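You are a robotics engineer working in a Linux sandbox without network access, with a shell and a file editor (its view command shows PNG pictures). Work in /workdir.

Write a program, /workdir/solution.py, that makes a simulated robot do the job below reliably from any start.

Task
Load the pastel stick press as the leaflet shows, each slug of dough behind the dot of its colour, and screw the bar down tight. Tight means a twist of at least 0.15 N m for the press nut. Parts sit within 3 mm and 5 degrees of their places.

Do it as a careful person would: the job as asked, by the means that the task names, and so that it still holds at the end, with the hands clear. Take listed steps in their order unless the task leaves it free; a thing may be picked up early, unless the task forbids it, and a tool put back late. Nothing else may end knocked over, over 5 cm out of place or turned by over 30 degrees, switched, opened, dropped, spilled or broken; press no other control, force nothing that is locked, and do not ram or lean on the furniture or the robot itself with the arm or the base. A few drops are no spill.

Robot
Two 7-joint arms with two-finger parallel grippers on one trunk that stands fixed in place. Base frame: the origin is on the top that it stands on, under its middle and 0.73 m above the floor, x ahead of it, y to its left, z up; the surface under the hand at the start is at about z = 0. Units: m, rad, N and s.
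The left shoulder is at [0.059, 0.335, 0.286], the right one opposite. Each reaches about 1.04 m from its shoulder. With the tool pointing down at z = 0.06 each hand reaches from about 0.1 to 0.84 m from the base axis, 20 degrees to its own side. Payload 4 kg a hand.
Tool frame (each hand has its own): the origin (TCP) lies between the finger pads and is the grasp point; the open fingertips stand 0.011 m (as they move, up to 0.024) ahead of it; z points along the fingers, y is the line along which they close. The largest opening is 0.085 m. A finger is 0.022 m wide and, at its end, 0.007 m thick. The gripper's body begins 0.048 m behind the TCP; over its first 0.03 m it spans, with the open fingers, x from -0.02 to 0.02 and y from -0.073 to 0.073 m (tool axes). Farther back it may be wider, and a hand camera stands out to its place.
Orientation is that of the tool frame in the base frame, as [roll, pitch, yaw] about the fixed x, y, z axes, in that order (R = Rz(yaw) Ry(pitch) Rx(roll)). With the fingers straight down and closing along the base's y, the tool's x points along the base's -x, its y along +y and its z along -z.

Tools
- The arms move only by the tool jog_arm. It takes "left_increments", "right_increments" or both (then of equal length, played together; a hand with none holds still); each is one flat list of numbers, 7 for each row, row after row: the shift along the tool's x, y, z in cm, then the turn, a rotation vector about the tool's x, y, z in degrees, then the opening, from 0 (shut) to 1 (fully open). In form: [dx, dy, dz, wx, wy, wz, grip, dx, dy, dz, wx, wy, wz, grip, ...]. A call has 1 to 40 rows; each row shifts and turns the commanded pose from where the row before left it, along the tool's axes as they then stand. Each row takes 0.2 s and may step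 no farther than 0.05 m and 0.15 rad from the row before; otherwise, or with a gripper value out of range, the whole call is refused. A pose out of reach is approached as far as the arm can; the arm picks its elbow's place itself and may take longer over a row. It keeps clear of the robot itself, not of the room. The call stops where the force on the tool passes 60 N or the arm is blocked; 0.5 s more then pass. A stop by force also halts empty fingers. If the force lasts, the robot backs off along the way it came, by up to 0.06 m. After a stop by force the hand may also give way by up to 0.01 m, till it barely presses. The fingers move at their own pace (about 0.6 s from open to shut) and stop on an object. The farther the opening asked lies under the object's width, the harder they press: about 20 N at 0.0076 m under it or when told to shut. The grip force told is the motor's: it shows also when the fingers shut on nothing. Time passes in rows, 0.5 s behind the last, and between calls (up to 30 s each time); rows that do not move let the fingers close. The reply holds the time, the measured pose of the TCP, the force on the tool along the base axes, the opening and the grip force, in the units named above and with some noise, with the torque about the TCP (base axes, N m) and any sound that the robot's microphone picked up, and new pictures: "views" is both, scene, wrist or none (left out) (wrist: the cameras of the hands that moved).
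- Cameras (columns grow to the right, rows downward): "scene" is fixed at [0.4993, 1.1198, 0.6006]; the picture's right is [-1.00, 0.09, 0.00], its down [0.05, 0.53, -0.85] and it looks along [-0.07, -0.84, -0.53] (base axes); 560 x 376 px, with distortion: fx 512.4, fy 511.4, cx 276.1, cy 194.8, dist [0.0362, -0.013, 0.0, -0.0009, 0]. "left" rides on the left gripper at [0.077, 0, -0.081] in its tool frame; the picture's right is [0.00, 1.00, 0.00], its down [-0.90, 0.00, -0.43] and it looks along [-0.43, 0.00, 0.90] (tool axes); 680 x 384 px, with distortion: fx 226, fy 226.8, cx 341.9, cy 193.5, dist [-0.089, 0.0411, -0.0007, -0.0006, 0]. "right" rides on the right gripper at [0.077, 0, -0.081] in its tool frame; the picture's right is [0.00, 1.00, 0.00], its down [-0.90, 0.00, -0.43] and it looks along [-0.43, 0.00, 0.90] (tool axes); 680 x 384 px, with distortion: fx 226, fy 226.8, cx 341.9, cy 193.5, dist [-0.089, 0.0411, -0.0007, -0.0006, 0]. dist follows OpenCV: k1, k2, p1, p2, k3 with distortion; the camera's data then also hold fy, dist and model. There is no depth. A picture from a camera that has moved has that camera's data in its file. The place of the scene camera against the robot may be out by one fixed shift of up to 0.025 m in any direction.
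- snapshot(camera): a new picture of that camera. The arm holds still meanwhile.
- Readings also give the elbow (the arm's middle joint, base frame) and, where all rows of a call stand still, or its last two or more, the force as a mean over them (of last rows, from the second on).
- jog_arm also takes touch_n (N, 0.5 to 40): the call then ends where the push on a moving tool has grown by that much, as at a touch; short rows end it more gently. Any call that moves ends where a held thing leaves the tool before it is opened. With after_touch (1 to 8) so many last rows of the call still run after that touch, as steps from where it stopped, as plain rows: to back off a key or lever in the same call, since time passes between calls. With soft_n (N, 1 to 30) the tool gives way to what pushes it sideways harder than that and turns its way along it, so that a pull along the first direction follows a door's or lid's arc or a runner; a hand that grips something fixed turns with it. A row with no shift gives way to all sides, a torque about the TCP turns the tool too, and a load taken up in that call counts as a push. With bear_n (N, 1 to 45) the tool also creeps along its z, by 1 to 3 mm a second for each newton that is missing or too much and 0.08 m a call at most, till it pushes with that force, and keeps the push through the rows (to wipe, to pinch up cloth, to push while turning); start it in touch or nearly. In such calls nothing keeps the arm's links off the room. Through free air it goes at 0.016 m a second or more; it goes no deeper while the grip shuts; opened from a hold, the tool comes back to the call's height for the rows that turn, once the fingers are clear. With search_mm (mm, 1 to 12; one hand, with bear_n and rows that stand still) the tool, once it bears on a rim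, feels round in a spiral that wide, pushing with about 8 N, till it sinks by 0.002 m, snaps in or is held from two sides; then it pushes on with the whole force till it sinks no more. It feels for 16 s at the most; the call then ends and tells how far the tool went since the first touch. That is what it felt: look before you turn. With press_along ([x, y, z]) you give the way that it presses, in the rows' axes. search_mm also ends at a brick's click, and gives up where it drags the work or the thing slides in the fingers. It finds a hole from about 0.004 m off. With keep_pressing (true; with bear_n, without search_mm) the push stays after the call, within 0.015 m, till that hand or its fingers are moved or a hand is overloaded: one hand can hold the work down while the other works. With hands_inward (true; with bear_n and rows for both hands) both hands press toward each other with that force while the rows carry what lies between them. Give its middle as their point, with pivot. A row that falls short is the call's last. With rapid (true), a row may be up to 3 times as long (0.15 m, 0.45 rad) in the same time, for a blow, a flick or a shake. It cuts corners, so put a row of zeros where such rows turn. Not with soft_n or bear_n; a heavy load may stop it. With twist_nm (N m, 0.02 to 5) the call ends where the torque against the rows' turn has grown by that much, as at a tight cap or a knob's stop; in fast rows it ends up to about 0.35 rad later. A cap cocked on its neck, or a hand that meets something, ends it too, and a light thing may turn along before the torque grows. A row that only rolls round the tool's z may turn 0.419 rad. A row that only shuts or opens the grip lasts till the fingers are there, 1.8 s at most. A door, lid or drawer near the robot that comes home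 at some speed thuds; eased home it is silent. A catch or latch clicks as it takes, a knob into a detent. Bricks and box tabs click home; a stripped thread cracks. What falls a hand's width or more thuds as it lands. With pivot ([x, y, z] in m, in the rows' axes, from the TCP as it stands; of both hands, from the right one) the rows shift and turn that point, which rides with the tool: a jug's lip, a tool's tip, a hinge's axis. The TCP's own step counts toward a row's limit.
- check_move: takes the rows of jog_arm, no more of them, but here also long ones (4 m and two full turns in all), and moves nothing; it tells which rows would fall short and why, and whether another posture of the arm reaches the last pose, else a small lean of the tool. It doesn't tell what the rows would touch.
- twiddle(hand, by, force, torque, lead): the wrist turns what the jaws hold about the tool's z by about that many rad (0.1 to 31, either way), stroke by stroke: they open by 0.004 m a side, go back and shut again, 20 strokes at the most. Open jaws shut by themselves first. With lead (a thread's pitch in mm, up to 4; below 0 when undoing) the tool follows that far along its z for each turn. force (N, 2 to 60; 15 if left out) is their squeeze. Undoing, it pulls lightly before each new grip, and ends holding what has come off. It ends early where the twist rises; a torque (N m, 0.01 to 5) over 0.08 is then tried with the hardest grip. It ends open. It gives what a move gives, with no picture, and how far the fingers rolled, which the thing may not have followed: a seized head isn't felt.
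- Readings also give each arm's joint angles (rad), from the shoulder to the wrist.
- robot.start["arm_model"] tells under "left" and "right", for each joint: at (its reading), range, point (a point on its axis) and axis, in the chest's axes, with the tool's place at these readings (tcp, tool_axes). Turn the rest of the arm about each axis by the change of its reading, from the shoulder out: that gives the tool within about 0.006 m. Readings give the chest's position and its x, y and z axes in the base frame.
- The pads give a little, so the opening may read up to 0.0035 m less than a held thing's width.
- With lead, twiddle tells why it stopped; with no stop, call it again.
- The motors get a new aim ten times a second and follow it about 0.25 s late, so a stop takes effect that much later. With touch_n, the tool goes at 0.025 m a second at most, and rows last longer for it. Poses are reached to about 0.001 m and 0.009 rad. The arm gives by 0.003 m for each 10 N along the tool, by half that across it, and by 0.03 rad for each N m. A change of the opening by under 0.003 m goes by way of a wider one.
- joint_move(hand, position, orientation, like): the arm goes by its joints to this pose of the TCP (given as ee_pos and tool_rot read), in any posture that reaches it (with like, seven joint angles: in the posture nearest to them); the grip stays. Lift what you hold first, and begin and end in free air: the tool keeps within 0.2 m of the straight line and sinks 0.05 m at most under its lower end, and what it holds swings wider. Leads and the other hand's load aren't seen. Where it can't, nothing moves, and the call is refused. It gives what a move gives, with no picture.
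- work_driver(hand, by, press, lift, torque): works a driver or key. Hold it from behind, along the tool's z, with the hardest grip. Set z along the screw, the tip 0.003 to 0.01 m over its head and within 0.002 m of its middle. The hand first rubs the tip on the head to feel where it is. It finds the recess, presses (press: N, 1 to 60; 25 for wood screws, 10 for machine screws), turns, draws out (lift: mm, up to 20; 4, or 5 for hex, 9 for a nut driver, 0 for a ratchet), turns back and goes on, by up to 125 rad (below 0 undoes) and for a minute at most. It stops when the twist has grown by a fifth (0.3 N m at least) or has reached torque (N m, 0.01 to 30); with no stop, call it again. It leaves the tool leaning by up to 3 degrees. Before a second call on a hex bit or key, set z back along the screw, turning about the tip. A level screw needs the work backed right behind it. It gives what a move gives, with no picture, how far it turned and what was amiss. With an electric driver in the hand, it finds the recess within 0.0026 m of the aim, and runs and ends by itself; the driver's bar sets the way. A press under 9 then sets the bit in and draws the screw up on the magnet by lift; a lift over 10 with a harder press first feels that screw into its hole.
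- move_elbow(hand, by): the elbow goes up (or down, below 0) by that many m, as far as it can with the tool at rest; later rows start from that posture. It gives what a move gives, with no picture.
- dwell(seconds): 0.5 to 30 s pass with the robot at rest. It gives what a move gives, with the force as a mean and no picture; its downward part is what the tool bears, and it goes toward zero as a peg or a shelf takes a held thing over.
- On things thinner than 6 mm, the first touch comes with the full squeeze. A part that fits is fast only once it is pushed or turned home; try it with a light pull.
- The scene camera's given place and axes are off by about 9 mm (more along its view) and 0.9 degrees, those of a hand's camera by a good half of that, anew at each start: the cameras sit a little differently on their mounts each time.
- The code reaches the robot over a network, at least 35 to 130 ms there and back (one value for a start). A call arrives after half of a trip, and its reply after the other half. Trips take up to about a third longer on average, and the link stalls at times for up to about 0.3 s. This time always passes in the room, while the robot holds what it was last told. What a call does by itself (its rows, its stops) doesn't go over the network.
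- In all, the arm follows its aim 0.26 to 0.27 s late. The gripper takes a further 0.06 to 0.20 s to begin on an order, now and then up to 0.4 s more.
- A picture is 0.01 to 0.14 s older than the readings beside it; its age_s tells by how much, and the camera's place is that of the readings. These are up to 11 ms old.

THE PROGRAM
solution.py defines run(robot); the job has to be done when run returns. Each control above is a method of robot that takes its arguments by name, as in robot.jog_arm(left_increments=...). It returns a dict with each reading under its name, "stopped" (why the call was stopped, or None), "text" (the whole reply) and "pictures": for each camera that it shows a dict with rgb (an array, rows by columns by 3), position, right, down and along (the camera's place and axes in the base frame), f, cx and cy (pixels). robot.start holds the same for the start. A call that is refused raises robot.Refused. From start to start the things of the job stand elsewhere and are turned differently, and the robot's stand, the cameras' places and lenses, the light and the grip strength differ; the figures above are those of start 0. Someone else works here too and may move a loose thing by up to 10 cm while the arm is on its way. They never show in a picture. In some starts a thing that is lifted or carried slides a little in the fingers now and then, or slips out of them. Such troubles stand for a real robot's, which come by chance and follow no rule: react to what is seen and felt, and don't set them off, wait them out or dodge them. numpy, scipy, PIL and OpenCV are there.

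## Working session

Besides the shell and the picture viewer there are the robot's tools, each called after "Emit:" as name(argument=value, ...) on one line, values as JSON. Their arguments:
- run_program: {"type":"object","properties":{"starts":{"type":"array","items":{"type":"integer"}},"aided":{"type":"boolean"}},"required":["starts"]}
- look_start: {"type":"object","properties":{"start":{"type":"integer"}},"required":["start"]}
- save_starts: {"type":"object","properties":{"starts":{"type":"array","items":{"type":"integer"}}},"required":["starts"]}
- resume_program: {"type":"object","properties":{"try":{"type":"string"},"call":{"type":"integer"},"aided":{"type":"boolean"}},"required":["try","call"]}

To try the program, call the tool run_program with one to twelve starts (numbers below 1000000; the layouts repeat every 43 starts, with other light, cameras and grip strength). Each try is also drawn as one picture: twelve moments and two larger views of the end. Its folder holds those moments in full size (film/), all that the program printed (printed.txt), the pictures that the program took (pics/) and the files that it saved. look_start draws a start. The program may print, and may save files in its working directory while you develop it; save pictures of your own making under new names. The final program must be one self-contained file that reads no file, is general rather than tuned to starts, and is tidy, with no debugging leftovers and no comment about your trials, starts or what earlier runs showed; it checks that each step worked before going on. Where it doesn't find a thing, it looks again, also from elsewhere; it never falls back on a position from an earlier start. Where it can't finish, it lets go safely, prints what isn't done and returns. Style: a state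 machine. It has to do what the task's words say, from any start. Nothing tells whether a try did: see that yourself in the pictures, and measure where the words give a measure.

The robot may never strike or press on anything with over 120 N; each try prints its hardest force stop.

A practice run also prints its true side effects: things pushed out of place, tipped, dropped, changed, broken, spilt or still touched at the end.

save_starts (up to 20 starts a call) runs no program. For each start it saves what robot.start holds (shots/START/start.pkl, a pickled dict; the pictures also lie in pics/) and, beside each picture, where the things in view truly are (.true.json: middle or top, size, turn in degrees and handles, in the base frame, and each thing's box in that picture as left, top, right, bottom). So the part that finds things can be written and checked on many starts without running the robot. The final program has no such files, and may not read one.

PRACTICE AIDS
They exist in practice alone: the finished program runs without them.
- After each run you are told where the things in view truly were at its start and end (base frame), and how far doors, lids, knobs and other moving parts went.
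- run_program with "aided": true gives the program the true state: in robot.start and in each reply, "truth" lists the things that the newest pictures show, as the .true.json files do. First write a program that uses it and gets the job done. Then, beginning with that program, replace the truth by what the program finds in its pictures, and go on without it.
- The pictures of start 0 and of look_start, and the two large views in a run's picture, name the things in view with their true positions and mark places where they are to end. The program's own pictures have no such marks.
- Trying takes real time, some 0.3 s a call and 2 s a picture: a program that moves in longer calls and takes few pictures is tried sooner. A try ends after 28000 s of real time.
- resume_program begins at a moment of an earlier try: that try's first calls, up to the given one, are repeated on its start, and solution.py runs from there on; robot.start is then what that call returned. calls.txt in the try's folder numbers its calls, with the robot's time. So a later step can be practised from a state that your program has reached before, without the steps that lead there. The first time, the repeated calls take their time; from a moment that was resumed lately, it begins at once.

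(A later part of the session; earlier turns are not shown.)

```bash
cd /workdir && cat dev/src/00_head.py dev/src/10_geometry.py dev/src/12_shapes.py dev/src/15_camera.py
```

```text
"""Loads the pastel stick press as its leaflet shows and screws the bar down.

Order: mould tubes on the studs, guide plate, slugs behind their dots, rammers, bar, nuts.
Lengths are in mm and angles in rad, except where the robot's controls are called.
"""
from collections import Counter
from copy import copy
from dataclasses import dataclass, field
from enum import Enum, auto
from functools import cached_property, lru_cache

import cv2
import numpy as np
from scipy import ndimage
from scipy.spatial.transform import Rotation

PI = np.pi
DEG = PI / 180
UP = np.array([0.0, 0.0, 1.0])


class Trouble(Exception):
    """A step did not work out."""


# ---------------------------------------------------------------- geometry

def vec(*values):
    return np.array(values, float)


def norm(v):
    return np.sqrt(np.einsum("...i,...i", v, v))


def unit(v):
    return v / np.maximum(norm(v), 1e-9)[..., None]


def wrap(angle, period=2 * PI):
    return (angle + period / 2) % period - period / 2


def heading(angle):
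    return np.stack([np.cos(angle), np.sin(angle), np.zeros_like(angle)], -1)


def bearing(v):
    return np.arctan2(v[..., 1], v[..., 0])


def at_height(point, z):
    return vec(point[0], point[1], z)


def turn(rotvec):
    return cv2.Rodrigues(np.asarray(rotvec, float))[0]


def turn_of(matrix):
    return Rotation.from_matrix(matrix).as_rotvec()


def yawed(angle):
    return turn(UP * angle)


def turn_between(a, b):
    """The shortest turn that takes direction a to direction b."""
    axis = np.cross(a, b)
    return unit(axis) * np.arctan2(norm(axis), a @ b)


TOOL_DOWN = np.diag([-1.0, 1.0, -1.0])


def tool_axes(yaw, pitch=0.0):
    """The tool facing yaw with its camera behind it; pitch swings the fingers forward."""
    return yawed(yaw) @ turn(vec(0, -pitch, 0)) @ TOOL_DOWN


def lean_and_yaw(axes):
    lean = turn_between(-UP, axes[:, 2])
    return lean, bearing(-(turn(-lean) @ axes)[:, 0])


@dataclass(frozen=True)
class Pose:
    at: np.ndarray
    axes: np.ndarray

    def __matmul__(self, other):
        return Pose(self.outer(other.at), self.axes @ other.axes)

    def outer(self, points):
        return points @ self.axes.T + self.at

    def inner(self, points):
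        return (points - self.at) @ self.axes

    def inverse(self):
        return Pose(-self.at @ self.axes, self.axes.T)

    def shifted(self, by):
        return Pose(self.at + by, self.axes)

    def toward(self, other, share):
        return Pose(self.at + share * (other.at - self.at),
                    self.axes @ turn(share * turn_of(self.axes.T @ other.axes)))

    def angle_to(self, other):
        return norm(turn_of(self.axes.T @ other.axes))


def level_pose(x, y, z=0.0, yaw=0.0):
    return Pose(vec(x, y, z), yawed(yaw))


def straight(start, end, step=45.0, swing=0.14):
    """Poses along the straight way from start (left out) to end."""
    count = int(max(1, np.ceil(norm(end.at - start.at) / step), np.ceil(start.angle_to(end) / swing)))
    return [start.toward(end, (i + 1) / count) for i in range(count)]


def paced(start, path, pace=44.0, ease=1.0):
    """Poses along the path, one to a row: speeding up to pace, and slowing down to ease at the end."""
    poses = [start, *path]
    effort = np.cumsum([0] + [max(norm(b.at - a.at), 320 * a.angle_to(b)) + 1e-6 for a, b in zip(poses, poses[1:])])
    rows, done = [], 0.0
    while True:
        done += min(pace, 12 + done, max(ease, (effort[-1] - done) / 2))
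        if done >= effort[-1]:
            return rows + [poses[-1]]
        mark = np.interp(done, effort, range(len(poses)))
        rows.append(poses[int(mark)].toward(poses[int(mark) + 1], mark % 1))


# ---------------------------------------------------------------- the things and their shapes

def block(length, width, low, high, x=0.0, y=0.0):
    return x, y, length / 2, width / 2, 0.0, low, high


def rod(radius, low, high, x=0.0, y=0.0):
    return x, y, 0.0, 0.0, radius, low, high


def ring_edge(x, y, z, radius):
    angles = np.linspace(0, 2 * PI, 12 + 2 * int(radius / 1.5), endpoint=False)
    return np.c_[vec(x, y, z) + radius * heading(angles), heading(angles + PI / 2)]


def line_edge(a, b):
    count = int(np.clip(norm(b - a) / 4, 2, 36))
    shares = (np.arange(count)[:, None] + 0.5) / count
    return np.c_[a + shares * (b - a), np.tile(unit(b - a), (count, 1))]


class Shape:
    """Blocks and rods along the z axis, with rings (x, y, z, radius) for holes and marks."""

    def __init__(self, name, colour, solids, rings=()):
        self.name, self.colour, self.solids, self.rings = name, colour, np.array(solids), rings
        self.clear = colour == "clear"
        self.height = self.solids[:, 6].max()
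        self.length, self.width = 2 * (self.solids[:, 2:4] + self.solids[:, 4:5]).max(0)
        self.middle = vec(*self.solids[0, :2], self.height / 2)
        self.round = not self.solids[:, 2].any()
        self.extent = norm(vec(self.length, self.width, self.height)) / 2

    def distance(self, points):
        """From each point to the surface, below zero inside."""
        x, y, half_x, half_y, radius, low, high = self.solids.T
        dx, dy = np.abs(points[..., :1] - x) - half_x, np.abs(points[..., 1:2] - y) - half_y
        side = np.hypot(np.maximum(dx, 0), np.maximum(dy, 0)) + np.minimum(np.maximum(dx, dy), 0) - radius
        end = np.maximum(low - points[..., 2:], points[..., 2:] - high)
        return (np.hypot(np.maximum(side, 0), np.maximum(end, 0)) + np.minimum(np.maximum(side, end), 0)).min(-1)

    @cached_property
    def creases(self):
        edges = [ring_edge(*ring) for ring in self.rings]
        for x, y, half_x, half_y, radius, low, high in self.solids:
            for z in (low, high) if high - low > 5 else (high,):
                corners = vec(x, y, z) + np.array([(1, 1, 0), (-1, 1, 0), (-1, -1, 0), (1, -1, 0)]) * (half_x, half_y, 0)
                edges += [ring_edge(x, y, z, radius)] if radius else map(line_edge, corners, np.roll(corners, -1, 0))
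        return np.vstack(edges)

    def edges(self, eye):
        """Points (first three columns) and directions of all creases, and of the rods' sides as seen from eye."""
        edges = [self.creases]
        for x, y, _, _, radius, low, high in self.solids[self.solids[:, 4] > 0]:
            sight = eye - vec(x, y, eye[2])
            spread = np.arccos(radius / max(norm(sight), radius))
            for side, ends in ((-1, (high, low)), (1, (low, high))):
                foot = vec(x, y, 0) + radius * heading(bearing(sight) + side * spread)
                edges.append(line_edge(foot + UP * ends[0], foot + UP * ends[1]))
        return np.vstack(edges)

    @cached_property
    def balls(self):
        """Balls (x, y, z, radius) that roughly fill the shape."""
        spans = [np.linspace(-1, 1, 1 + int(size / 14 + 0.5) * 2) * max(size / 2 - 4, 0)
                 for size in (self.length, self.width, self.height)]
        points = np.stack(np.meshgrid(*spans), -1).reshape(-1, 3) + self.middle
        depth = -self.distance(points)
        return np.c_[points, depth][depth > 0]


PITCH, POST_X, DOT_Y = 38.0, 112.0, -33.0
SLOTS = PITCH * np.arange(-2, 3)
POSTS = (-POST_X, POST_X)
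DECK, STUD_TOP, COLLAR_TOP, POST_TOP = 16.0, 22.0, 46.0, 134.0
LEAFLET_LEAN = 25 * DEG

BASE = Shape("press base", "dark teal",
             [block(260, 90, 0, DECK)] + [rod(8, DECK, COLLAR_TOP, x) for x in POSTS]
             + [rod(3.8, COLLAR_TOP, POST_TOP, x) for x in POSTS],
             [(x, DOT_Y, DECK + 0.2, 8.5) for x in SLOTS])
PLATE = Shape("guide plate", "steel", [block(256, 36, 0, 10)],
              [(x, 0, 10, 11.8) for x in SLOTS] + [(x, 0, 10, 4.6) for x in POSTS])
BAR = Shape("bar", "red", [block(256, 26, 0, 14)], [(x, 0, 14, 4.6) for x in POSTS])
TUBE = Shape("tube", "clear", [rod(11.3, 0, 60)], [(0, 0, 60, 8.3)])
SLUGS = [Shape(f"{colour} slug", colour, [rod(7.4, 0, 40)]) for colour in ("red", "yellow", "green", "blue", "purple")]
RAMMER = Shape("rammer", "steel", [rod(7.4, 0, 28), rod(10.8, 28, 44)])
NUT = Shape("nut", "brass", [rod(14.8, 0, 12)], [(0, 0, 12, 4.6)])
RACK_HOLES = np.array([(26.0 * k, 23.0 if k % 2 else -23.0, 4.0) for k in range(-2, 3)])
RACKS = [Shape("rack", "wood", [block(140, 80, 0, height)], [(x, y, height, radius) for x, y, _ in RACK_HOLES])
         for height, radius in ((12, 12.0), (12, 8.2), (20, 8.2))]
LEAFLET = Shape("leaflet", "paper", [block(420, 297, -1, 3, y=151)])


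@dataclass(eq=False)
class Thing:
    shape: Shape
    pose: Pose
    score: float = 0.0

    @property
    def middle(self):
        return self.pose.outer(self.shape.middle)

    @property
    def axis(self):
        return self.pose.axes[:, 2]

    @property
    def upright(self):
        return self.axis[2] > np.cos(10 * DEG)

    @property
    def balls(self):
        return np.c_[self.pose.outer(self.shape.balls[:, :3]), self.shape.balls[:, 3]]

    def distance(self, points):
        return self.shape.distance(self.pose.inner(points))

    def hides(self, points, eye):
        """Which of the points it covers, seen from eye."""
        if self.shape.clear:
            return np.zeros(points.shape[:-1], bool)
        way, gone = unit(eye - points), 1.5
        for _ in range(14):
            room = self.distance(points + way * np.minimum(gone, norm(eye - points))[..., None])
            gone = gone + np.where(room < -0.05, 0, np.maximum(room, 0) + 1.0)
        return room < -0.05


FULL_GAP = 85.4


def fingertip(gap):
    """How far the fingertips stand ahead of the TCP."""
    return np.interp(gap, [0, 12, 26, 38, 52, 68, 85], [24.0, 24.4, 24.1, 22.8, 20.8, 17.0, 11.0])


@lru_cache(maxsize=None)
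def hand_balls(gap):
    """Balls (x, y, z, radius) in the tool frame that fill the hand, from the fingertips to the wrist."""
    y, tip = gap / 2, fingertip(gap)
    knuckle = vec(59 + 5 * np.sin(gap / 30), -67 - 0.28 * gap, 9)
    finger = [(x, y + 3.7, tip - back, 3.7) for x in (-7.5, -2.5, 2.5, 7.5) for back in np.arange(3.7, 40, 6.5)]
    finger += [(x, y + out, tip - 1, 1) for x in (-10, -3.5, 3.5, 10) for out in (1, 6.5)]
    finger += [(x, y + 9.5, tip - back, 4) for x in (-4, 4) for back in np.arange(10, 42, 6)]
    for share in np.linspace(0, 1, 5):
        finger += [(x, *(vec(y + 22, tip - 50, 9) * (1 - share) + share * knuckle)) for x in (-7, 7)]
        finger += [(x, *(vec(y + 8, tip - 47, 7) * (1 - share) + share * vec(13, -84, 7))) for x in (-13, 0, 13)]
    body = [(0, 0, -68, 18), (0, 22, -86, 21), (0, -22, -86, 21), (-40, 0, -102, 25), (80, 0, -101, 21), (52, 0, -115, 12)]
    body += [(0, 0, z, 45) for z in range(-135, -330, -35)] + [(60, side, -158, 27) for side in (-25, 0, 25)]
    return np.vstack([finger, np.array(finger) * (1, -1, 1, 1), body])


# ---------------------------------------------------------------- the cameras

CAMERA_TILT = np.arcsin(0.43)
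CAMERA_MOUNT = Pose(vec(77, 0, -81.2), np.array([[0, -np.cos(CAMERA_TILT), -np.sin(CAMERA_TILT)],
                                                 [1, 0, 0],
                                                 [0, -np.sin(CAMERA_TILT), np.cos(CAMERA_TILT)]]))
BENCH_TONE = np.float32([0.0, -0.15, -0.02])


@dataclass(eq=False)
class Lens:
    """What is learnt about how a camera sits on its mount."""
    error: np.ndarray = field(default_factory=lambda: np.zeros(9))   # shift, turn (mrad), f, cx, cy


class View:
    """A picture and the place it was taken from."""

    def __init__(self, picture, lens, tool=None, gap=None, load=None):
        self.picture, self.lens, self.tool, self.gap, self.load = picture, lens, tool, gap, load
        self.rgb = picture["rgb"]
        self.focal = vec(picture["f"], picture.get("fy", picture["f"]))
        self.centre = vec(picture["cx"], picture["cy"])
        self.distortion = vec(*picture.get("dist", np.zeros(5)))
        if tool is None:
            axes = np.array([picture["right"], picture["down"], picture["along"]]).T
            self.nominal = Pose(1000 * vec(*picture["position"]), axes)
        else:
            self.nominal = tool @ CAMERA_MOUNT

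    def renewed(self):
        """The same view, worked out afresh with what is now known of the lens."""
        return View(self.picture, self.lens, self.tool, self.gap, self.load)

    def taken_from(self, tool):
        """The view as if the hand had stood elsewhere."""
        other = copy(self)
        other.open, other.nominal = self.open, tool @ CAMERA_MOUNT
        return other

    @property
    def eye(self):
        return self.nominal @ Pose(self.lens.error[:3], turn(self.lens.error[3:6] / 1000))

    def pixels(self, points):
        """Where points show in the picture; far outside it if they lie behind the camera."""
        eye, kind = self.eye, points.dtype
        local = (points.reshape(-1, 3) - eye.at.astype(kind)) @ eye.axes.astype(kind)
        depth = np.maximum(local[:, 2], 1.0)
        x, y = np.clip(local[:, 0] / depth, -4, 4), np.clip(local[:, 1] / depth, -4, 4)
        k1, k2, p1, p2, k3 = self.distortion.tolist()
        fx, fy, cx, cy = np.r_[self.focal + self.lens.error[6], self.centre + self.lens.error[7:]].tolist()
        r = x * x + y * y
        near = np.minimum(r, 3.5)
        scale = 1 + near * (k1 + near * (k2 + near * k3)) + 2 * (p1 * y + p2 * x)
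        return np.stack([(x * scale + p2 * r) * fx + cx, (y * scale + p1 * r) * fy + cy], -1).reshape(*points.shape[:-1], 2)

    def nearness(self, points):
        """How much the picture counts for points at this distance."""
        return 1 / (0.5 + (norm(points - self.eye.at) / (2.6 * self.focal[0])) ** 3)

    def cover(self, points):
        return sample(self.open, self.pixels(points)) * self.nearness(points)

    @cached_property
    def open(self):
        """1 where the picture shows the room, 0 at its border and where the hand and its load are."""
        mask = np.zeros(self.rgb.shape[:2], np.float32)
        mask[3:-3, 3:-3] = 1
        if self.tool is not None:
            mask[-45:] = 0
            balls = hand_balls(round(self.gap))
            balls = balls[balls[:, 2] > -62]
            if self.load:
                balls = np.vstack([balls, self.load.balls + (0, 0, 0, 1.5)])
            centres = self.tool.outer(balls[:, :3])
            sizes = (balls[:, 3] + 1.5) * self.focal[0] / np.maximum(self.eye.inner(centres)[:, 2], 25)
            for pixel, size in zip(self.pixels(centres), sizes):
                cv2.circle(mask, np.rint(pixel).astype(int).tolist(), int(size + 1.5), 0, -1)
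        return mask

    @cached_property
    def smooth(self):
        return cv2.GaussianBlur(self.rgb.astype(np.float32), (0, 0), 0.7)

    @cached_property
    def tones(self):
        """Lightness, redness and blueness as logarithms, with the bench's own colour at BENCH_TONE."""
        red, green, blue = np.moveaxis(np.log(self.smooth + 8), -1, 0)
        tones = np.dstack([(red + green + blue) / 3, red - green, blue - green])
        plain = tones[::4, ::4][(self.open[::4, ::4] > 0) & (np.abs(tones[::4, ::4, 0] - 4.8) < 0.6)]
        if len(plain) > 100:
            greenest = plain[np.argsort(plain[:, 1])][len(plain) // 10:len(plain) // 3]
            tones -= np.median(greenest, 0) - BENCH_TONE
        return tones

    @cached_property
    def grain(self):
        """The direction across the edge at each pixel, as cosine and sine of twice its angle, whatever the contrast."""
        level = np.log(self.smooth + 25)
        dx, dy = (cv2.Scharr(level, -1, *order, scale=1 / 32) for order in ((1, 0), (0, 1)))
        power = (dx * dx + dy * dy).mean(-1)
        floor = 3 * float(np.percentile(power[::3, ::3], 30)) + 0.004 ** 2 + 0.25 * cv2.GaussianBlur(power, (0, 0), 2)
        return np.dstack([(dx * dx - dy * dy).mean(-1), 2 * (dx * dy).mean(-1)]) * (self.open / (power + floor))[..., None]

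    def edge_match(self, points, directions):
        """For each point, from -1 to 1: how well the picture has an edge there along its direction."""
        pixels = self.pixels(points)
        dx, dy = np.moveaxis(self.pixels(points + directions) - pixels, -1, 0)
        grain = sample(self.grain, pixels)
        match = (grain[..., 0] * (dy * dy - dx * dx) - grain[..., 1] * 2 * dx * dy) / (dx * dx + dy * dy + 1e-12)
        return match, sample(self.open, pixels)


def sample(image, pixels, outside=0.0):
    """The image's values at pixels of any shape."""
    shape = pixels.shape[:-1]
    flat = pixels.reshape(-1, 2).astype(np.float32)
    padded = np.zeros((-(-max(len(flat), 1) // 512) * 512, 2), np.float32)
    padded[:len(flat)] = flat
    values = cv2.remap(image, padded.reshape(-1, 512, 2), None, cv2.INTER_LINEAR, borderValue=(outside,) * 4)
    return values.reshape(len(padded), -1)[:len(flat)].reshape(shape + image.shape[2:])
```

```bash
cd /workdir && cat dev/src/16_fit.py dev/src/17_chart.py dev/src/18_find.py dev/src/19_bench.py
```

```text
# ---------------------------------------------------------------- fitting shapes to pictures

LEVEL_PLAY = vec(5, 5, 0, 0, 0, 0.1)              # how far a fit may shift and turn a thing
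LOOSE_PLAY = vec(5, 5, 5, 0.2, 0.2, 0.2)
LENS_PLAY = vec(5, 5, 6, 10, 10, 10, 0.7, 0.7, 0.7)


@dataclass
class Sighting:
    """Points on a thing's edges, and the lines in one picture on which they were found."""
    thing: Thing
    view: View
    points: np.ndarray
    normals: np.ndarray
    found: np.ndarray
    weights: np.ndarray

    def misses(self):
        return ((self.view.pixels(self.thing.pose.outer(self.points)) - self.found) * self.normals).sum(-1)


def visible_edges(thing, view, others):
    eye = view.eye.at
    edges = thing.shape.edges(thing.pose.inner(eye))
    edges = edges[sample(view.open, view.pixels(thing.pose.outer(edges[:, :3]))) > 0.99]
    sight = np.linspace(thing.middle, eye, 12)
    for other in {thing, *others}:
        if len(edges) and other.distance(sight).min() < thing.shape.extent + 20:
            edges = edges[~other.hides(thing.pose.outer(edges[:, :3]), eye)]
    return edges


def sight_edges(thing, view, edges, reach):
    """Looks across each expected edge, up to reach pixels away, for the real one."""
    pixels = view.pixels(thing.pose.outer(edges[:, :3]))
    along = unit(view.pixels(thing.pose.outer(edges[:, :3] + edges[:, 3:])) - pixels)
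    normals = along[:, ::-1] * (1, -1)
    offsets = np.arange(-reach - 1, reach + 1.1, 0.5)
    across = pixels[:, None] + offsets[:, None] * normals[:, None]
    profile = sum(sample(view.smooth, across + side * along[:, None]) for side in (-1, 0, 1)) / 3
    slope = norm(profile[:, 2:] - profile[:, :-2])
    before, here, after = slope[:, :-2], slope[:, 1:-1], slope[:, 2:]
    appeal = (here >= before) * (here > after) * np.sqrt(here) * np.exp(-(offsets[2:-2] / reach) ** 2)
    best = appeal.argmax(1)
    before, here, after, appeal = (values[np.arange(len(best)), best] for values in (before, here, after, appeal))
    offset = offsets[2:-2][best] + np.clip(0.25 * (after - before) / (2 * here - before - after + 1e-6), -0.25, 0.25)
    weights = (appeal > 0) * here ** 2 / (here ** 2 + 5.0 ** 2)
    return Sighting(thing, view, edges[:, :3], normals, pixels + offset[:, None] * normals, weights)


def fit(things, views, others=(), play=LEVEL_PLAY, axes=np.eye(3), lens=None, reach=4):
    """Moves the things, and the lens if given, until their edges lie on those in the pictures.

    Gives the share of the expected edges that were found."""
    pairs = [(thing, view, visible_edges(thing, view, others)) for thing in things for view in views]
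    pairs = [pair for pair in pairs if len(pair[2]) > 5]
    if not pairs:
        return 0.0
    first = [(thing.pose, thing.middle) for thing in things]
    scale = np.r_[np.tile(play, len(things)), LENS_PLAY * (lens is not None)]
    free = np.flatnonzero(scale)
    state = np.r_[np.zeros(6 * len(things)), lens.error / LENS_PLAY if lens else np.zeros(9)]

    def misses(trial):
        changes = trial * scale
        for thing, (pose, middle), change in zip(things, first, changes[:-9].reshape(-1, 6)):
            spin = turn(axes @ change[3:])
            thing.pose = Pose(middle + spin @ (pose.at - middle) + axes @ change[:3], spin @ pose.axes)
        if lens:
            lens.error = changes[-9:]
        return np.concatenate([sighting.misses() for sighting in sightings])

    for span in (reach, reach, max(2, reach // 2), 1.5):
        sightings = [sight_edges(*pair, span) for pair in pairs]
        trust = np.concatenate([sighting.weights for sighting in sightings])
        miss = misses(state)
        slopes = np.array([(misses(state + 0.01 * np.eye(len(state))[i]) - miss) / 0.01 for i in free]).T
        step = np.zeros(len(free))
        for _ in range(6):
            weights = trust / (1 + ((miss + slopes @ step) / (0.5 * span)) ** 2) ** 2
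            step = -np.linalg.solve(slopes.T * weights @ slopes + np.eye(len(free)), slopes.T * weights @ miss + state[free])
        state[free] += step
        miss = misses(state)
    return float(np.mean(trust * (np.abs(miss) < 1)))


# ---------------------------------------------------------------- finding things

class Chart:
    """A level square of the room seen from above, as several views together show it."""

    def __init__(self, views, centre, size, cell=2.0):
        span = np.arange(-size / 2, size / 2 + 0.1, cell)
        self.views, self.cell = views, cell
        self.points = centre + np.stack(np.meshgrid(span, span, [0.0]), -1)[:, :, 0]
        self.pixels = [view.pixels(self.points).astype(np.float32) for view in views]
        self.shown = np.array([sample(view.open, pixels) > 0.99 for view, pixels in zip(views, self.pixels)])
        self.count = self.shown.sum(0)

    @cached_property
    def tones(self):
        """The median over the views, which is free of glare and of things at other heights."""
        stack = np.array([sample(view.tones, pixels) for view, pixels in zip(self.views, self.pixels)])
        stack[~self.shown] = 9.0
        return np.take_along_axis(np.sort(stack, 0), np.maximum(self.count - 1, 0)[None, ..., None] // 2, 0)[0]

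    @cached_property
    def grain(self):
        """The direction across the edges on which the views agree, as cosine and sine of twice its angle."""
        total, weights = 0.0, 0.5
        for view, pixels, shown in zip(self.views, self.pixels, self.shown):
            across = np.sqrt(sample(view.grain, pixels).view(np.complex64)).view(np.float32)
            y, x = ((slope * across).sum(-1) for slope in np.gradient(pixels, axis=(0, 1)))
            weight = shown * view.nearness(self.points)
            total += np.dstack([x * x - y * y, 2 * x * y]) * (weight * (across ** 2).sum(-1) / (x * x + y * y + 1e-9))[..., None]
            weights += weight
        return np.float32(total / weights[..., None])

    def gather(self, image, offsets, weights=1.0):
        """For each cell, the mean of the image at these offsets from it, times their weights."""
        cells = np.rint(offsets[:, 1::-1] / self.cell).astype(int)
        half = np.abs(cells).max()
        kernel = np.zeros((2 * half + 1,) * 2, np.float32)
        np.add.at(kernel, tuple((cells + half).T), weights / len(cells))
        return cv2.filter2D(np.float32(image), -1, kernel, borderType=cv2.BORDER_CONSTANT)


HUES = {"red": (0.95, -0.07, 0.3), "yellow": (0.09, -1.15, 0.25), "green": (-0.64, -0.72, 0.25),
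        "blue": (-0.45, 0.64, 0.25), "purple": (0.43, 0.74, 0.25), "brass": (0.14, -0.77, 0.17),
        "wood": (0.17, -0.4, 0.12), "steel": (-0.02, -0.03, 0.08), "paper": (-0.02, -0.05, 0.07),
        "dark teal": (-0.3, 0.0, 0.1), "bench": (-0.17, -0.02, 0.06)}        # redness, blueness, tolerance
VEIL_TONE, VEIL_DENSITY = np.float32([-0.62, -0.2, 0.03]), 0.33              # a clear tube dims all toward this tone


def likeness(tones, colour):
    redness, blueness, tolerance = HUES[colour]
    return np.exp(-((tones[..., 1] - redness) ** 2 + (tones[..., 2] - blueness) ** 2) / (2 * tolerance ** 2))


def veiling(inside, beside):
    """From 0 to 1: how much the tones inside look like those beside them seen through a clear tube."""
    stress = np.float32([1, 1.5, 1.5])
    seen, expected = (inside - beside) * stress, VEIL_DENSITY * (VEIL_TONE - beside) * stress
    return np.maximum(2 * (seen * expected).sum(-1) / (norm(seen) ** 2 + norm(expected) ** 2 + 0.002), 0) ** 2


def round_evidence(shape, middles, axes, view):
    """For a round part at each of many places: how its outline and its colour match the view, and how much shows."""
    middles, axes = np.float32(middles[:, None]), np.float32(axes[:, None])
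    sight = unit(np.float32(view.eye.at) - middles)
    side = unit(np.cross(axes, sight))
    near = np.cross(side, axes) * np.sign((axes * sight).sum(-1, keepdims=True))
    heights = vec(0.15, 0.33, 0.5, 0.72, 0.88) * shape.height
    radii = np.float32([[shape.solids[shape.solids[:, 6] > height][0, 4] - shape.clear] for height in heights])
    spine = middles + np.float32(heights - shape.height / 2)[:, None] * axes
    half = np.float32(shape.height / 2) * axes

    def tones(points):
        return sample(view.tones, view.pixels(points))

    (left, shown_left), (right, shown_right) = (view.edge_match(spine + way * radii * side, axes) for way in (-1, 1))
    outline = (0.3 * np.minimum(left, right) + 0.12 * (left + right)).mean(1)
    cos, sin = (np.float32(f(vec(50, 75, 105, 130) * DEG))[:, None] for f in (np.cos, np.sin))
    for end, radius, out in ((middles - half, radii[0], near), (middles + half, radii[-1], -near)):
        outline += 0.23 * view.edge_match(end + radius * (cos * side + sin * out), cos * out - sin * side)[0].mean(1)
    inside = [tones(spine + way * radii * side) for way in (-0.55, 0.55)]
    beside = [tones(spine + way * (radii + 5) * side) for way in (-1, 1)]
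    if shape.clear:
        colour = np.minimum(*map(veiling, inside, beside)).mean(1)
    else:
        colour = sum(likeness(tone, shape.colour) for tone in inside).mean(1) / 2
    if shape.colour == "steel":
        gleam = tones(np.concatenate([spine, middles + half], 1))[..., 0].max(1) - np.minimum(*beside)[..., 0].mean(1)
        colour *= np.clip(0.5 + 3 * gleam, 0.2, 1.2)
    return outline, colour, (shown_left * shown_right).mean(1)


def resemblance(shape, middles, axes, views, screens=()):
    """From 0 to about 0.8: how well the views agree on a round part at each of these places."""
    outline, colour, total = 0.0, 0.0, 0.3
    for view in views:
        *evidence, shown = round_evidence(shape, middles, axes, view)
        weight = shown * view.nearness(middles)
        for screen in screens:
            weight *= ~screen.hides(middles, view.eye.at)
        outline, colour, total = outline + weight * evidence[0], colour + weight * evidence[1], total + weight
    return np.sqrt(np.maximum(outline * colour, 0)) / total


def peaks(places, scores, count, apart):
    """The indices of the best scores whose places lie apart."""
    scores, chosen = scores.copy(), []
    while len(chosen) < count and scores.max(initial=0) > 0:
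        chosen.append(scores.argmax())
        scores[norm(places - places[chosen[-1]]) < apart] = 0
    return chosen


def climb(shape, middles, axes, views, screens, loose):
    """Round parts at the best-looking places near these; only loose ones may rise and tilt."""
    dice, each = np.random.default_rng(0), np.arange(len(middles))
    for size in (4, 3, 3, 2, 1, 0.5) if loose else (2, 0.7):
        steps = dice.normal(0, size, (160 if loose else 40, 6)) * (1, 1, loose, loose, loose, loose)
        steps[0] = 0
        middles, axes = middles[:, None] + steps[:, :3], unit(axes[:, None] + steps[:, 3:] / 20)
        scores = resemblance(shape, middles.reshape(-1, 3), axes.reshape(-1, 3), views, screens).reshape(len(each), -1)
        middles, axes = middles[each, scores.argmax(1)], axes[each, scores.argmax(1)]
    return [Thing(shape, Pose(middle - axis * shape.height / 2, turn(turn_between(UP, axis + 1e-6))), score)
            for middle, axis, score in zip(middles, axes, scores.max(1))]


def patch(length, width, y=0.0):
    return np.array([(a, y + b, 0) for a in np.linspace(-length / 2, length / 2, 2 + int(length / 4))
                     for b in np.linspace(-width / 2, width / 2, 2 + int(width / 4))])


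def flat_pattern(shape):
    """What a flat thing shows on a chart: its edges, and where it has and has not its colours."""
    if shape is LEAFLET:
        return (line_edge(vec(-210, 0, 0), vec(210, 0, 0)),
                [(["paper"], patch(420, 40, 30), 1.0), (["paper"], patch(420, 20, -20), -1.0)])
    edges = shape.creases[np.abs(shape.creases[:, 2] - shape.solids[0, 6]) < 1]
    face = patch(shape.length - 8, shape.width - 8)
    if shape is BASE:
        dots = np.vstack([patch(6, 6, DOT_Y) + (x, 0, 0) for x in SLOTS])
        return edges, [([shape.colour], face, 0.4), ([slug.colour for slug in SLUGS], dots, 0.8),
                       ([slug.colour for slug in SLUGS], dots + (PITCH / 2, 0, 0), -0.8)]
    return edges, [([shape.colour], face, 1.0)]


def flat_guesses(shape, chart, count):
    """The places on the chart that look most like the shape."""
    edges, paint = flat_pattern(shape)
    hues = [sum(likeness(chart.tones, colour) for colour in colours) for colours, _, _ in paint]
    best, best_yaw = np.zeros((2, *chart.count.shape))
    for yaw in np.arange(0, 180 if shape in (PLATE, BAR) else 360, 1000 / shape.length) * DEG:
        spin, angles = yawed(yaw).T, 2 * (bearing(edges[:, 3:]) + yaw)
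        outline = -sum(chart.gather(chart.grain[..., i], edges[:, :3] @ spin, f(angles)) for i, f in enumerate((np.cos, np.sin)))
        colour = sum(chart.gather(hue, points @ spin, weight) for hue, (_, points, weight) in zip(hues, paint))
        scores = np.sqrt(np.maximum(outline, 0) * np.maximum(colour, 0))
        best, best_yaw = np.maximum(best, scores), np.where(scores > best, yaw, best_yaw)
    places = chart.points.reshape(-1, 3)
    lean = Pose(vec(0, 0, 0), turn(vec(PI / 2 - LEAFLET_LEAN if shape is LEAFLET else 0, 0, 0)))
    return [Thing(shape, level_pose(*places[i, :2], 0, best_yaw.flat[i]) @ lean, best.flat[i])
            for i in peaks(places, best.ravel(), count, min(shape.width * 0.8, 64) if shape is not LEAFLET else 12)]


def outline_match(thing, views, others=()):
    """From 0 to about 0.7: how well the views show edges where the thing's should be."""
    match, total = 0.0, 10.0
    for view in views:
        edges = visible_edges(thing, view, others)
        weight = view.nearness(thing.middle)
        match += weight * view.edge_match(thing.pose.outer(edges[:, :3]), edges[:, 3:] @ thing.pose.axes.T)[0].sum()
        total += weight * len(edges)
    return match / total


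# ---------------------------------------------------------------- what is known of the bench

CLEARLY, FAINTLY = 0.43, 0.24          # scores at which a thing counts as seen
FLAT_STOCK = [([BASE], 1), ([LEAFLET], 1), ([PLATE], 1), ([BAR], 1), (RACKS, 3)]
ROUND_STOCK = [(slug, 1) for slug in SLUGS] + [(NUT, 2), (RAMMER, 5), (TUBE, 5)]


class Bench:
    """The bench top and the things on it."""

    def __init__(self):
        self.frame = level_pose(0, 0)
        self.low, self.high = vec(-2000, -2000), vec(2000, 2000)
        self.things = []
        self.seats = {}                # the parts on the press, with their poses on its base
        self.phantoms = []             # places where a closer look showed nothing

    def every(self, *shapes):
        return [thing for thing in self.things if thing.shape in shapes]

    def loose(self, *shapes):
        return [thing for thing in self.every(*shapes) if thing not in self.seats]

    def besides(self, *things):
        return [thing for thing in self.things if thing not in things]

    @property
    def base(self):
        for base in self.every(BASE):
            return base
        raise Trouble("the press base is not in view")

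    def overhang(self, points):
        """How far points lie beyond each of the bench's four sides."""
        local = self.frame.inner(points)[..., :2]
        return np.concatenate([local - self.high, self.low - local], -1)

    def trace_outline(self, views):
        """Finds the bench's sides, and gives the middle of the racks on it."""
        chart = Chart(views, vec(400, 0, 0), 2000, 5)
        labels, _ = ndimage.label(ndimage.binary_opening(likeness(chart.tones, "bench") > 0.5, iterations=2))
        top = ndimage.binary_fill_holes(np.isin(labels, np.flatnonzero(np.bincount(labels.ravel()) > 400)[1:]))
        if not top.any():
            raise Trouble("the bench is not in view")
        rim = ndimage.binary_dilation(top) & ~ndimage.binary_erosion(top)
        self.frame = level_pose(0, 0, 0, np.angle(np.sum((chart.grain[rim] @ (1, 1j)) ** 2)) / 4)
        local = self.frame.inner(chart.points[top])[:, :2]
        self.low, self.high = local.min(0), local.max(0)
        wood = ndimage.binary_opening(likeness(chart.tones, "wood") > 0.5, iterations=2)
        wood &= self.overhang(chart.points).max(-1) < -20
        return chart.points[wood if wood.any() else top].mean(0)

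    def spots(self, centre, size, step):
        """Points on the bench top in a square about centre, but for those behind the leaflet."""
        span = np.arange(-size / 2, size / 2 + 1, step)
        spots = (at_height(centre, 0) + np.stack(np.meshgrid(span, span, [0.0]), -1)).reshape(-1, 3)
        for leaflet in self.every(LEAFLET):
            along, _, before = leaflet.pose.inner(spots).T
            spots = spots[(before > 0) | (np.abs(along) > LEAFLET.length / 2)]
        return spots[self.overhang(spots).max(-1) < 10]

    def ground(self, points):
        """The height on which a thing would rest at each of the points."""
        heights = np.zeros(points.shape[:-1])
        for thing in self.every(BASE, PLATE, BAR, *RACKS):
            top = thing.pose.at[2] + thing.shape.solids[0, 6]
            heights = np.maximum(heights, top * (thing.distance(points * (1, 1, 0) + UP * (top - 3)) < 0))
        return heights

    def room(self, points):
        """The distance from each point to the nearest thing; nothing off the bench."""
        nearest = np.min([thing.distance(points) for thing in self.things], 0)
        return nearest * (self.overhang(points).max(-1) < 10)

    def resting_places(self, shape, centre, size, toppled):
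        """Middles and axes with which a round part could rest in a square about centre."""
        spots = self.spots(centre, size, 6 if toppled else 4)
        holes = np.reshape([hole for rack in self.every(*RACKS) for hole in rack.pose.outer(RACK_HOLES)
                            if np.abs(hole - centre)[:2].max() < size / 2 + 10 and shape is not NUT], (-1, 3))
        firm = spots[norm((spots[:, None] - holes)[..., :2]).min(1, initial=99) > 10]
        standing = np.vstack([firm + np.outer(self.ground(firm), UP), holes]) + UP * shape.height / 2
        places = [(standing, UP)] + [(standing, -UP)] * (toppled and shape is RAMMER)
        for axis in heading(np.arange(0, 360 if shape is RAMMER else 180, 18) * DEG) if toppled else ():
            rest = self.ground(spots + vec(-0.3, 0, 0.3)[:, None, None] * shape.height * axis).mean(0)
            places.append((spots + np.outer(rest + shape.solids[:, 4].mean(), UP), axis))
        middles = np.vstack([middles for middles, _ in places])
        axes = np.vstack([np.tile(axis, (len(middles), 1)) for middles, axis in places])
        free = self.room(middles) > min(shape.solids[0, 4], shape.height / 2) - 3
        return middles[free], axes[free]

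    def round_candidates(self, shape, views, centre, size, toppled=False):
        """Round parts of this shape that show near centre and are not yet known, the likeliest first."""
        middles, axes = self.resting_places(shape, centre, size, toppled)
        screens = self.every(LEAFLET)
        scores = np.zeros(len(middles))
        for first in range(0, len(middles), 8000):
            batch = slice(first, first + 8000)
            scores[batch] = resemblance(shape, middles[batch], axes[batch], views)
        for phantom in self.phantoms:
            scores[norm(middles - phantom) < 15] *= 0.8
        best = peaks(middles, scores, 2 + int(size / 120), 20)
        found = climb(shape, middles[best], axes[best], views, screens, toppled) if best else []
        for thing in found if size > 300 else ():
            thing.score *= 0.8 ** sum(norm(thing.middle - phantom) < 15 for phantom in self.phantoms)
        return sorted(found, key=lambda thing: -thing.score)

    def flat_candidates(self, shapes, views, chart, count):
        """Flat things of these like shapes that show on the chart and are not yet known, the likeliest first."""
        found = []
        for guess in flat_guesses(shapes[0], chart, count):
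            for shape in shapes:
                for yaw in (0, PI) if shape in RACKS else (0,):
                    thing = Thing(shape, guess.pose @ level_pose(0, 0, 0, yaw))
                    fit([thing], views, play=3 * LEVEL_PLAY, reach=6)
                    thing.score = outline_match(thing, views) * guess.score ** 0.3
                    found.append(thing)
        return sorted(found, key=lambda thing: -thing.score)

    def adopt(self, candidates, count, least=FAINTLY):
        """Takes up to count of the candidates as real, where no other thing is."""
        taken = []
        for thing in candidates:
            core = thing.balls[:, :3]
            if len(taken) < count and thing.score >= least and all(
                    np.mean(other.distance(core) < 0) < 0.2 for other in self.things):
                self.things.append(thing)
                taken.append(thing)
        return taken

    def take_stock(self, views, centre, size):
        """Looks in a square about centre for every thing that is not known."""
        chart = Chart(views, at_height(centre, 12), size, 3)
        for shapes, count in FLAT_STOCK:
            if missing := count - len(self.every(*shapes)):
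                self.adopt(self.flat_candidates(shapes, views, chart, count + 2), missing, 0.33)
        for shape, count in ROUND_STOCK:
            candidates = []
            for toppled, least in ((False, CLEARLY), (True, FAINTLY)):
                if missing := count - len(self.every(shape)):
                    candidates += self.round_candidates(shape, views, centre, size, toppled)
                    self.adopt(sorted(candidates, key=lambda thing: -thing.score), missing, least)

    def refind(self, thing, views, least=FAINTLY):
        """Measures a loose thing again, also if it has been moved. Gives whether it was seen."""
        self.things.remove(thing)
        candidates = []
        if thing.shape.round:
            for size, toppled in ((32, not thing.upright), (240, False), (240, True)):
                if not any(candidate.score > CLEARLY for candidate in candidates):
                    candidates += [candidate for candidate in self.round_candidates(thing.shape, views, thing.middle, size, toppled)
                                   if size < 100 or candidate.score > CLEARLY + 0.07 * toppled]
        else:
            candidates = [copy(thing)]
            fit(candidates, views, self.things)
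            candidates[0].score = outline_match(candidates[0], views, self.things)
            if candidates[0].score < CLEARLY:
                candidates += self.flat_candidates([thing.shape], views, Chart(views, at_height(thing.middle, 12), 520), 2)
        best = max(candidates, key=lambda candidate: candidate.score, default=None)
        if best is None or best.score < least:
            return False
        fit([best], views, self.things, LEVEL_PLAY if best.upright else LOOSE_PLAY, reach=3)
        thing.pose, thing.score = best.pose, best.score
        self.things.append(thing)
        for part, seat in self.seats.items() if thing.shape is BASE else ():
            part.pose = thing.pose @ seat
        return True

    def calibrate(self, lens, views, centre):
        """Learns how a camera sits on its hand from the base, which must show in one place in all its views."""
        for base in flat_guesses(BASE, Chart(views, at_height(centre, DECK), 1100, 3), 4):
            lens.error = np.zeros(9)
            if [fit([base], views, lens=lens, reach=reach) for reach in (10, 8, 6, 4)][-1] > 0.6:
                self.things.append(base)
                return
        lens.error = np.zeros(9)
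        raise Trouble("the press base is not in view")

    def has_moved(self, part, view):
        return False

    def sits(self, part, views):
        return True
```

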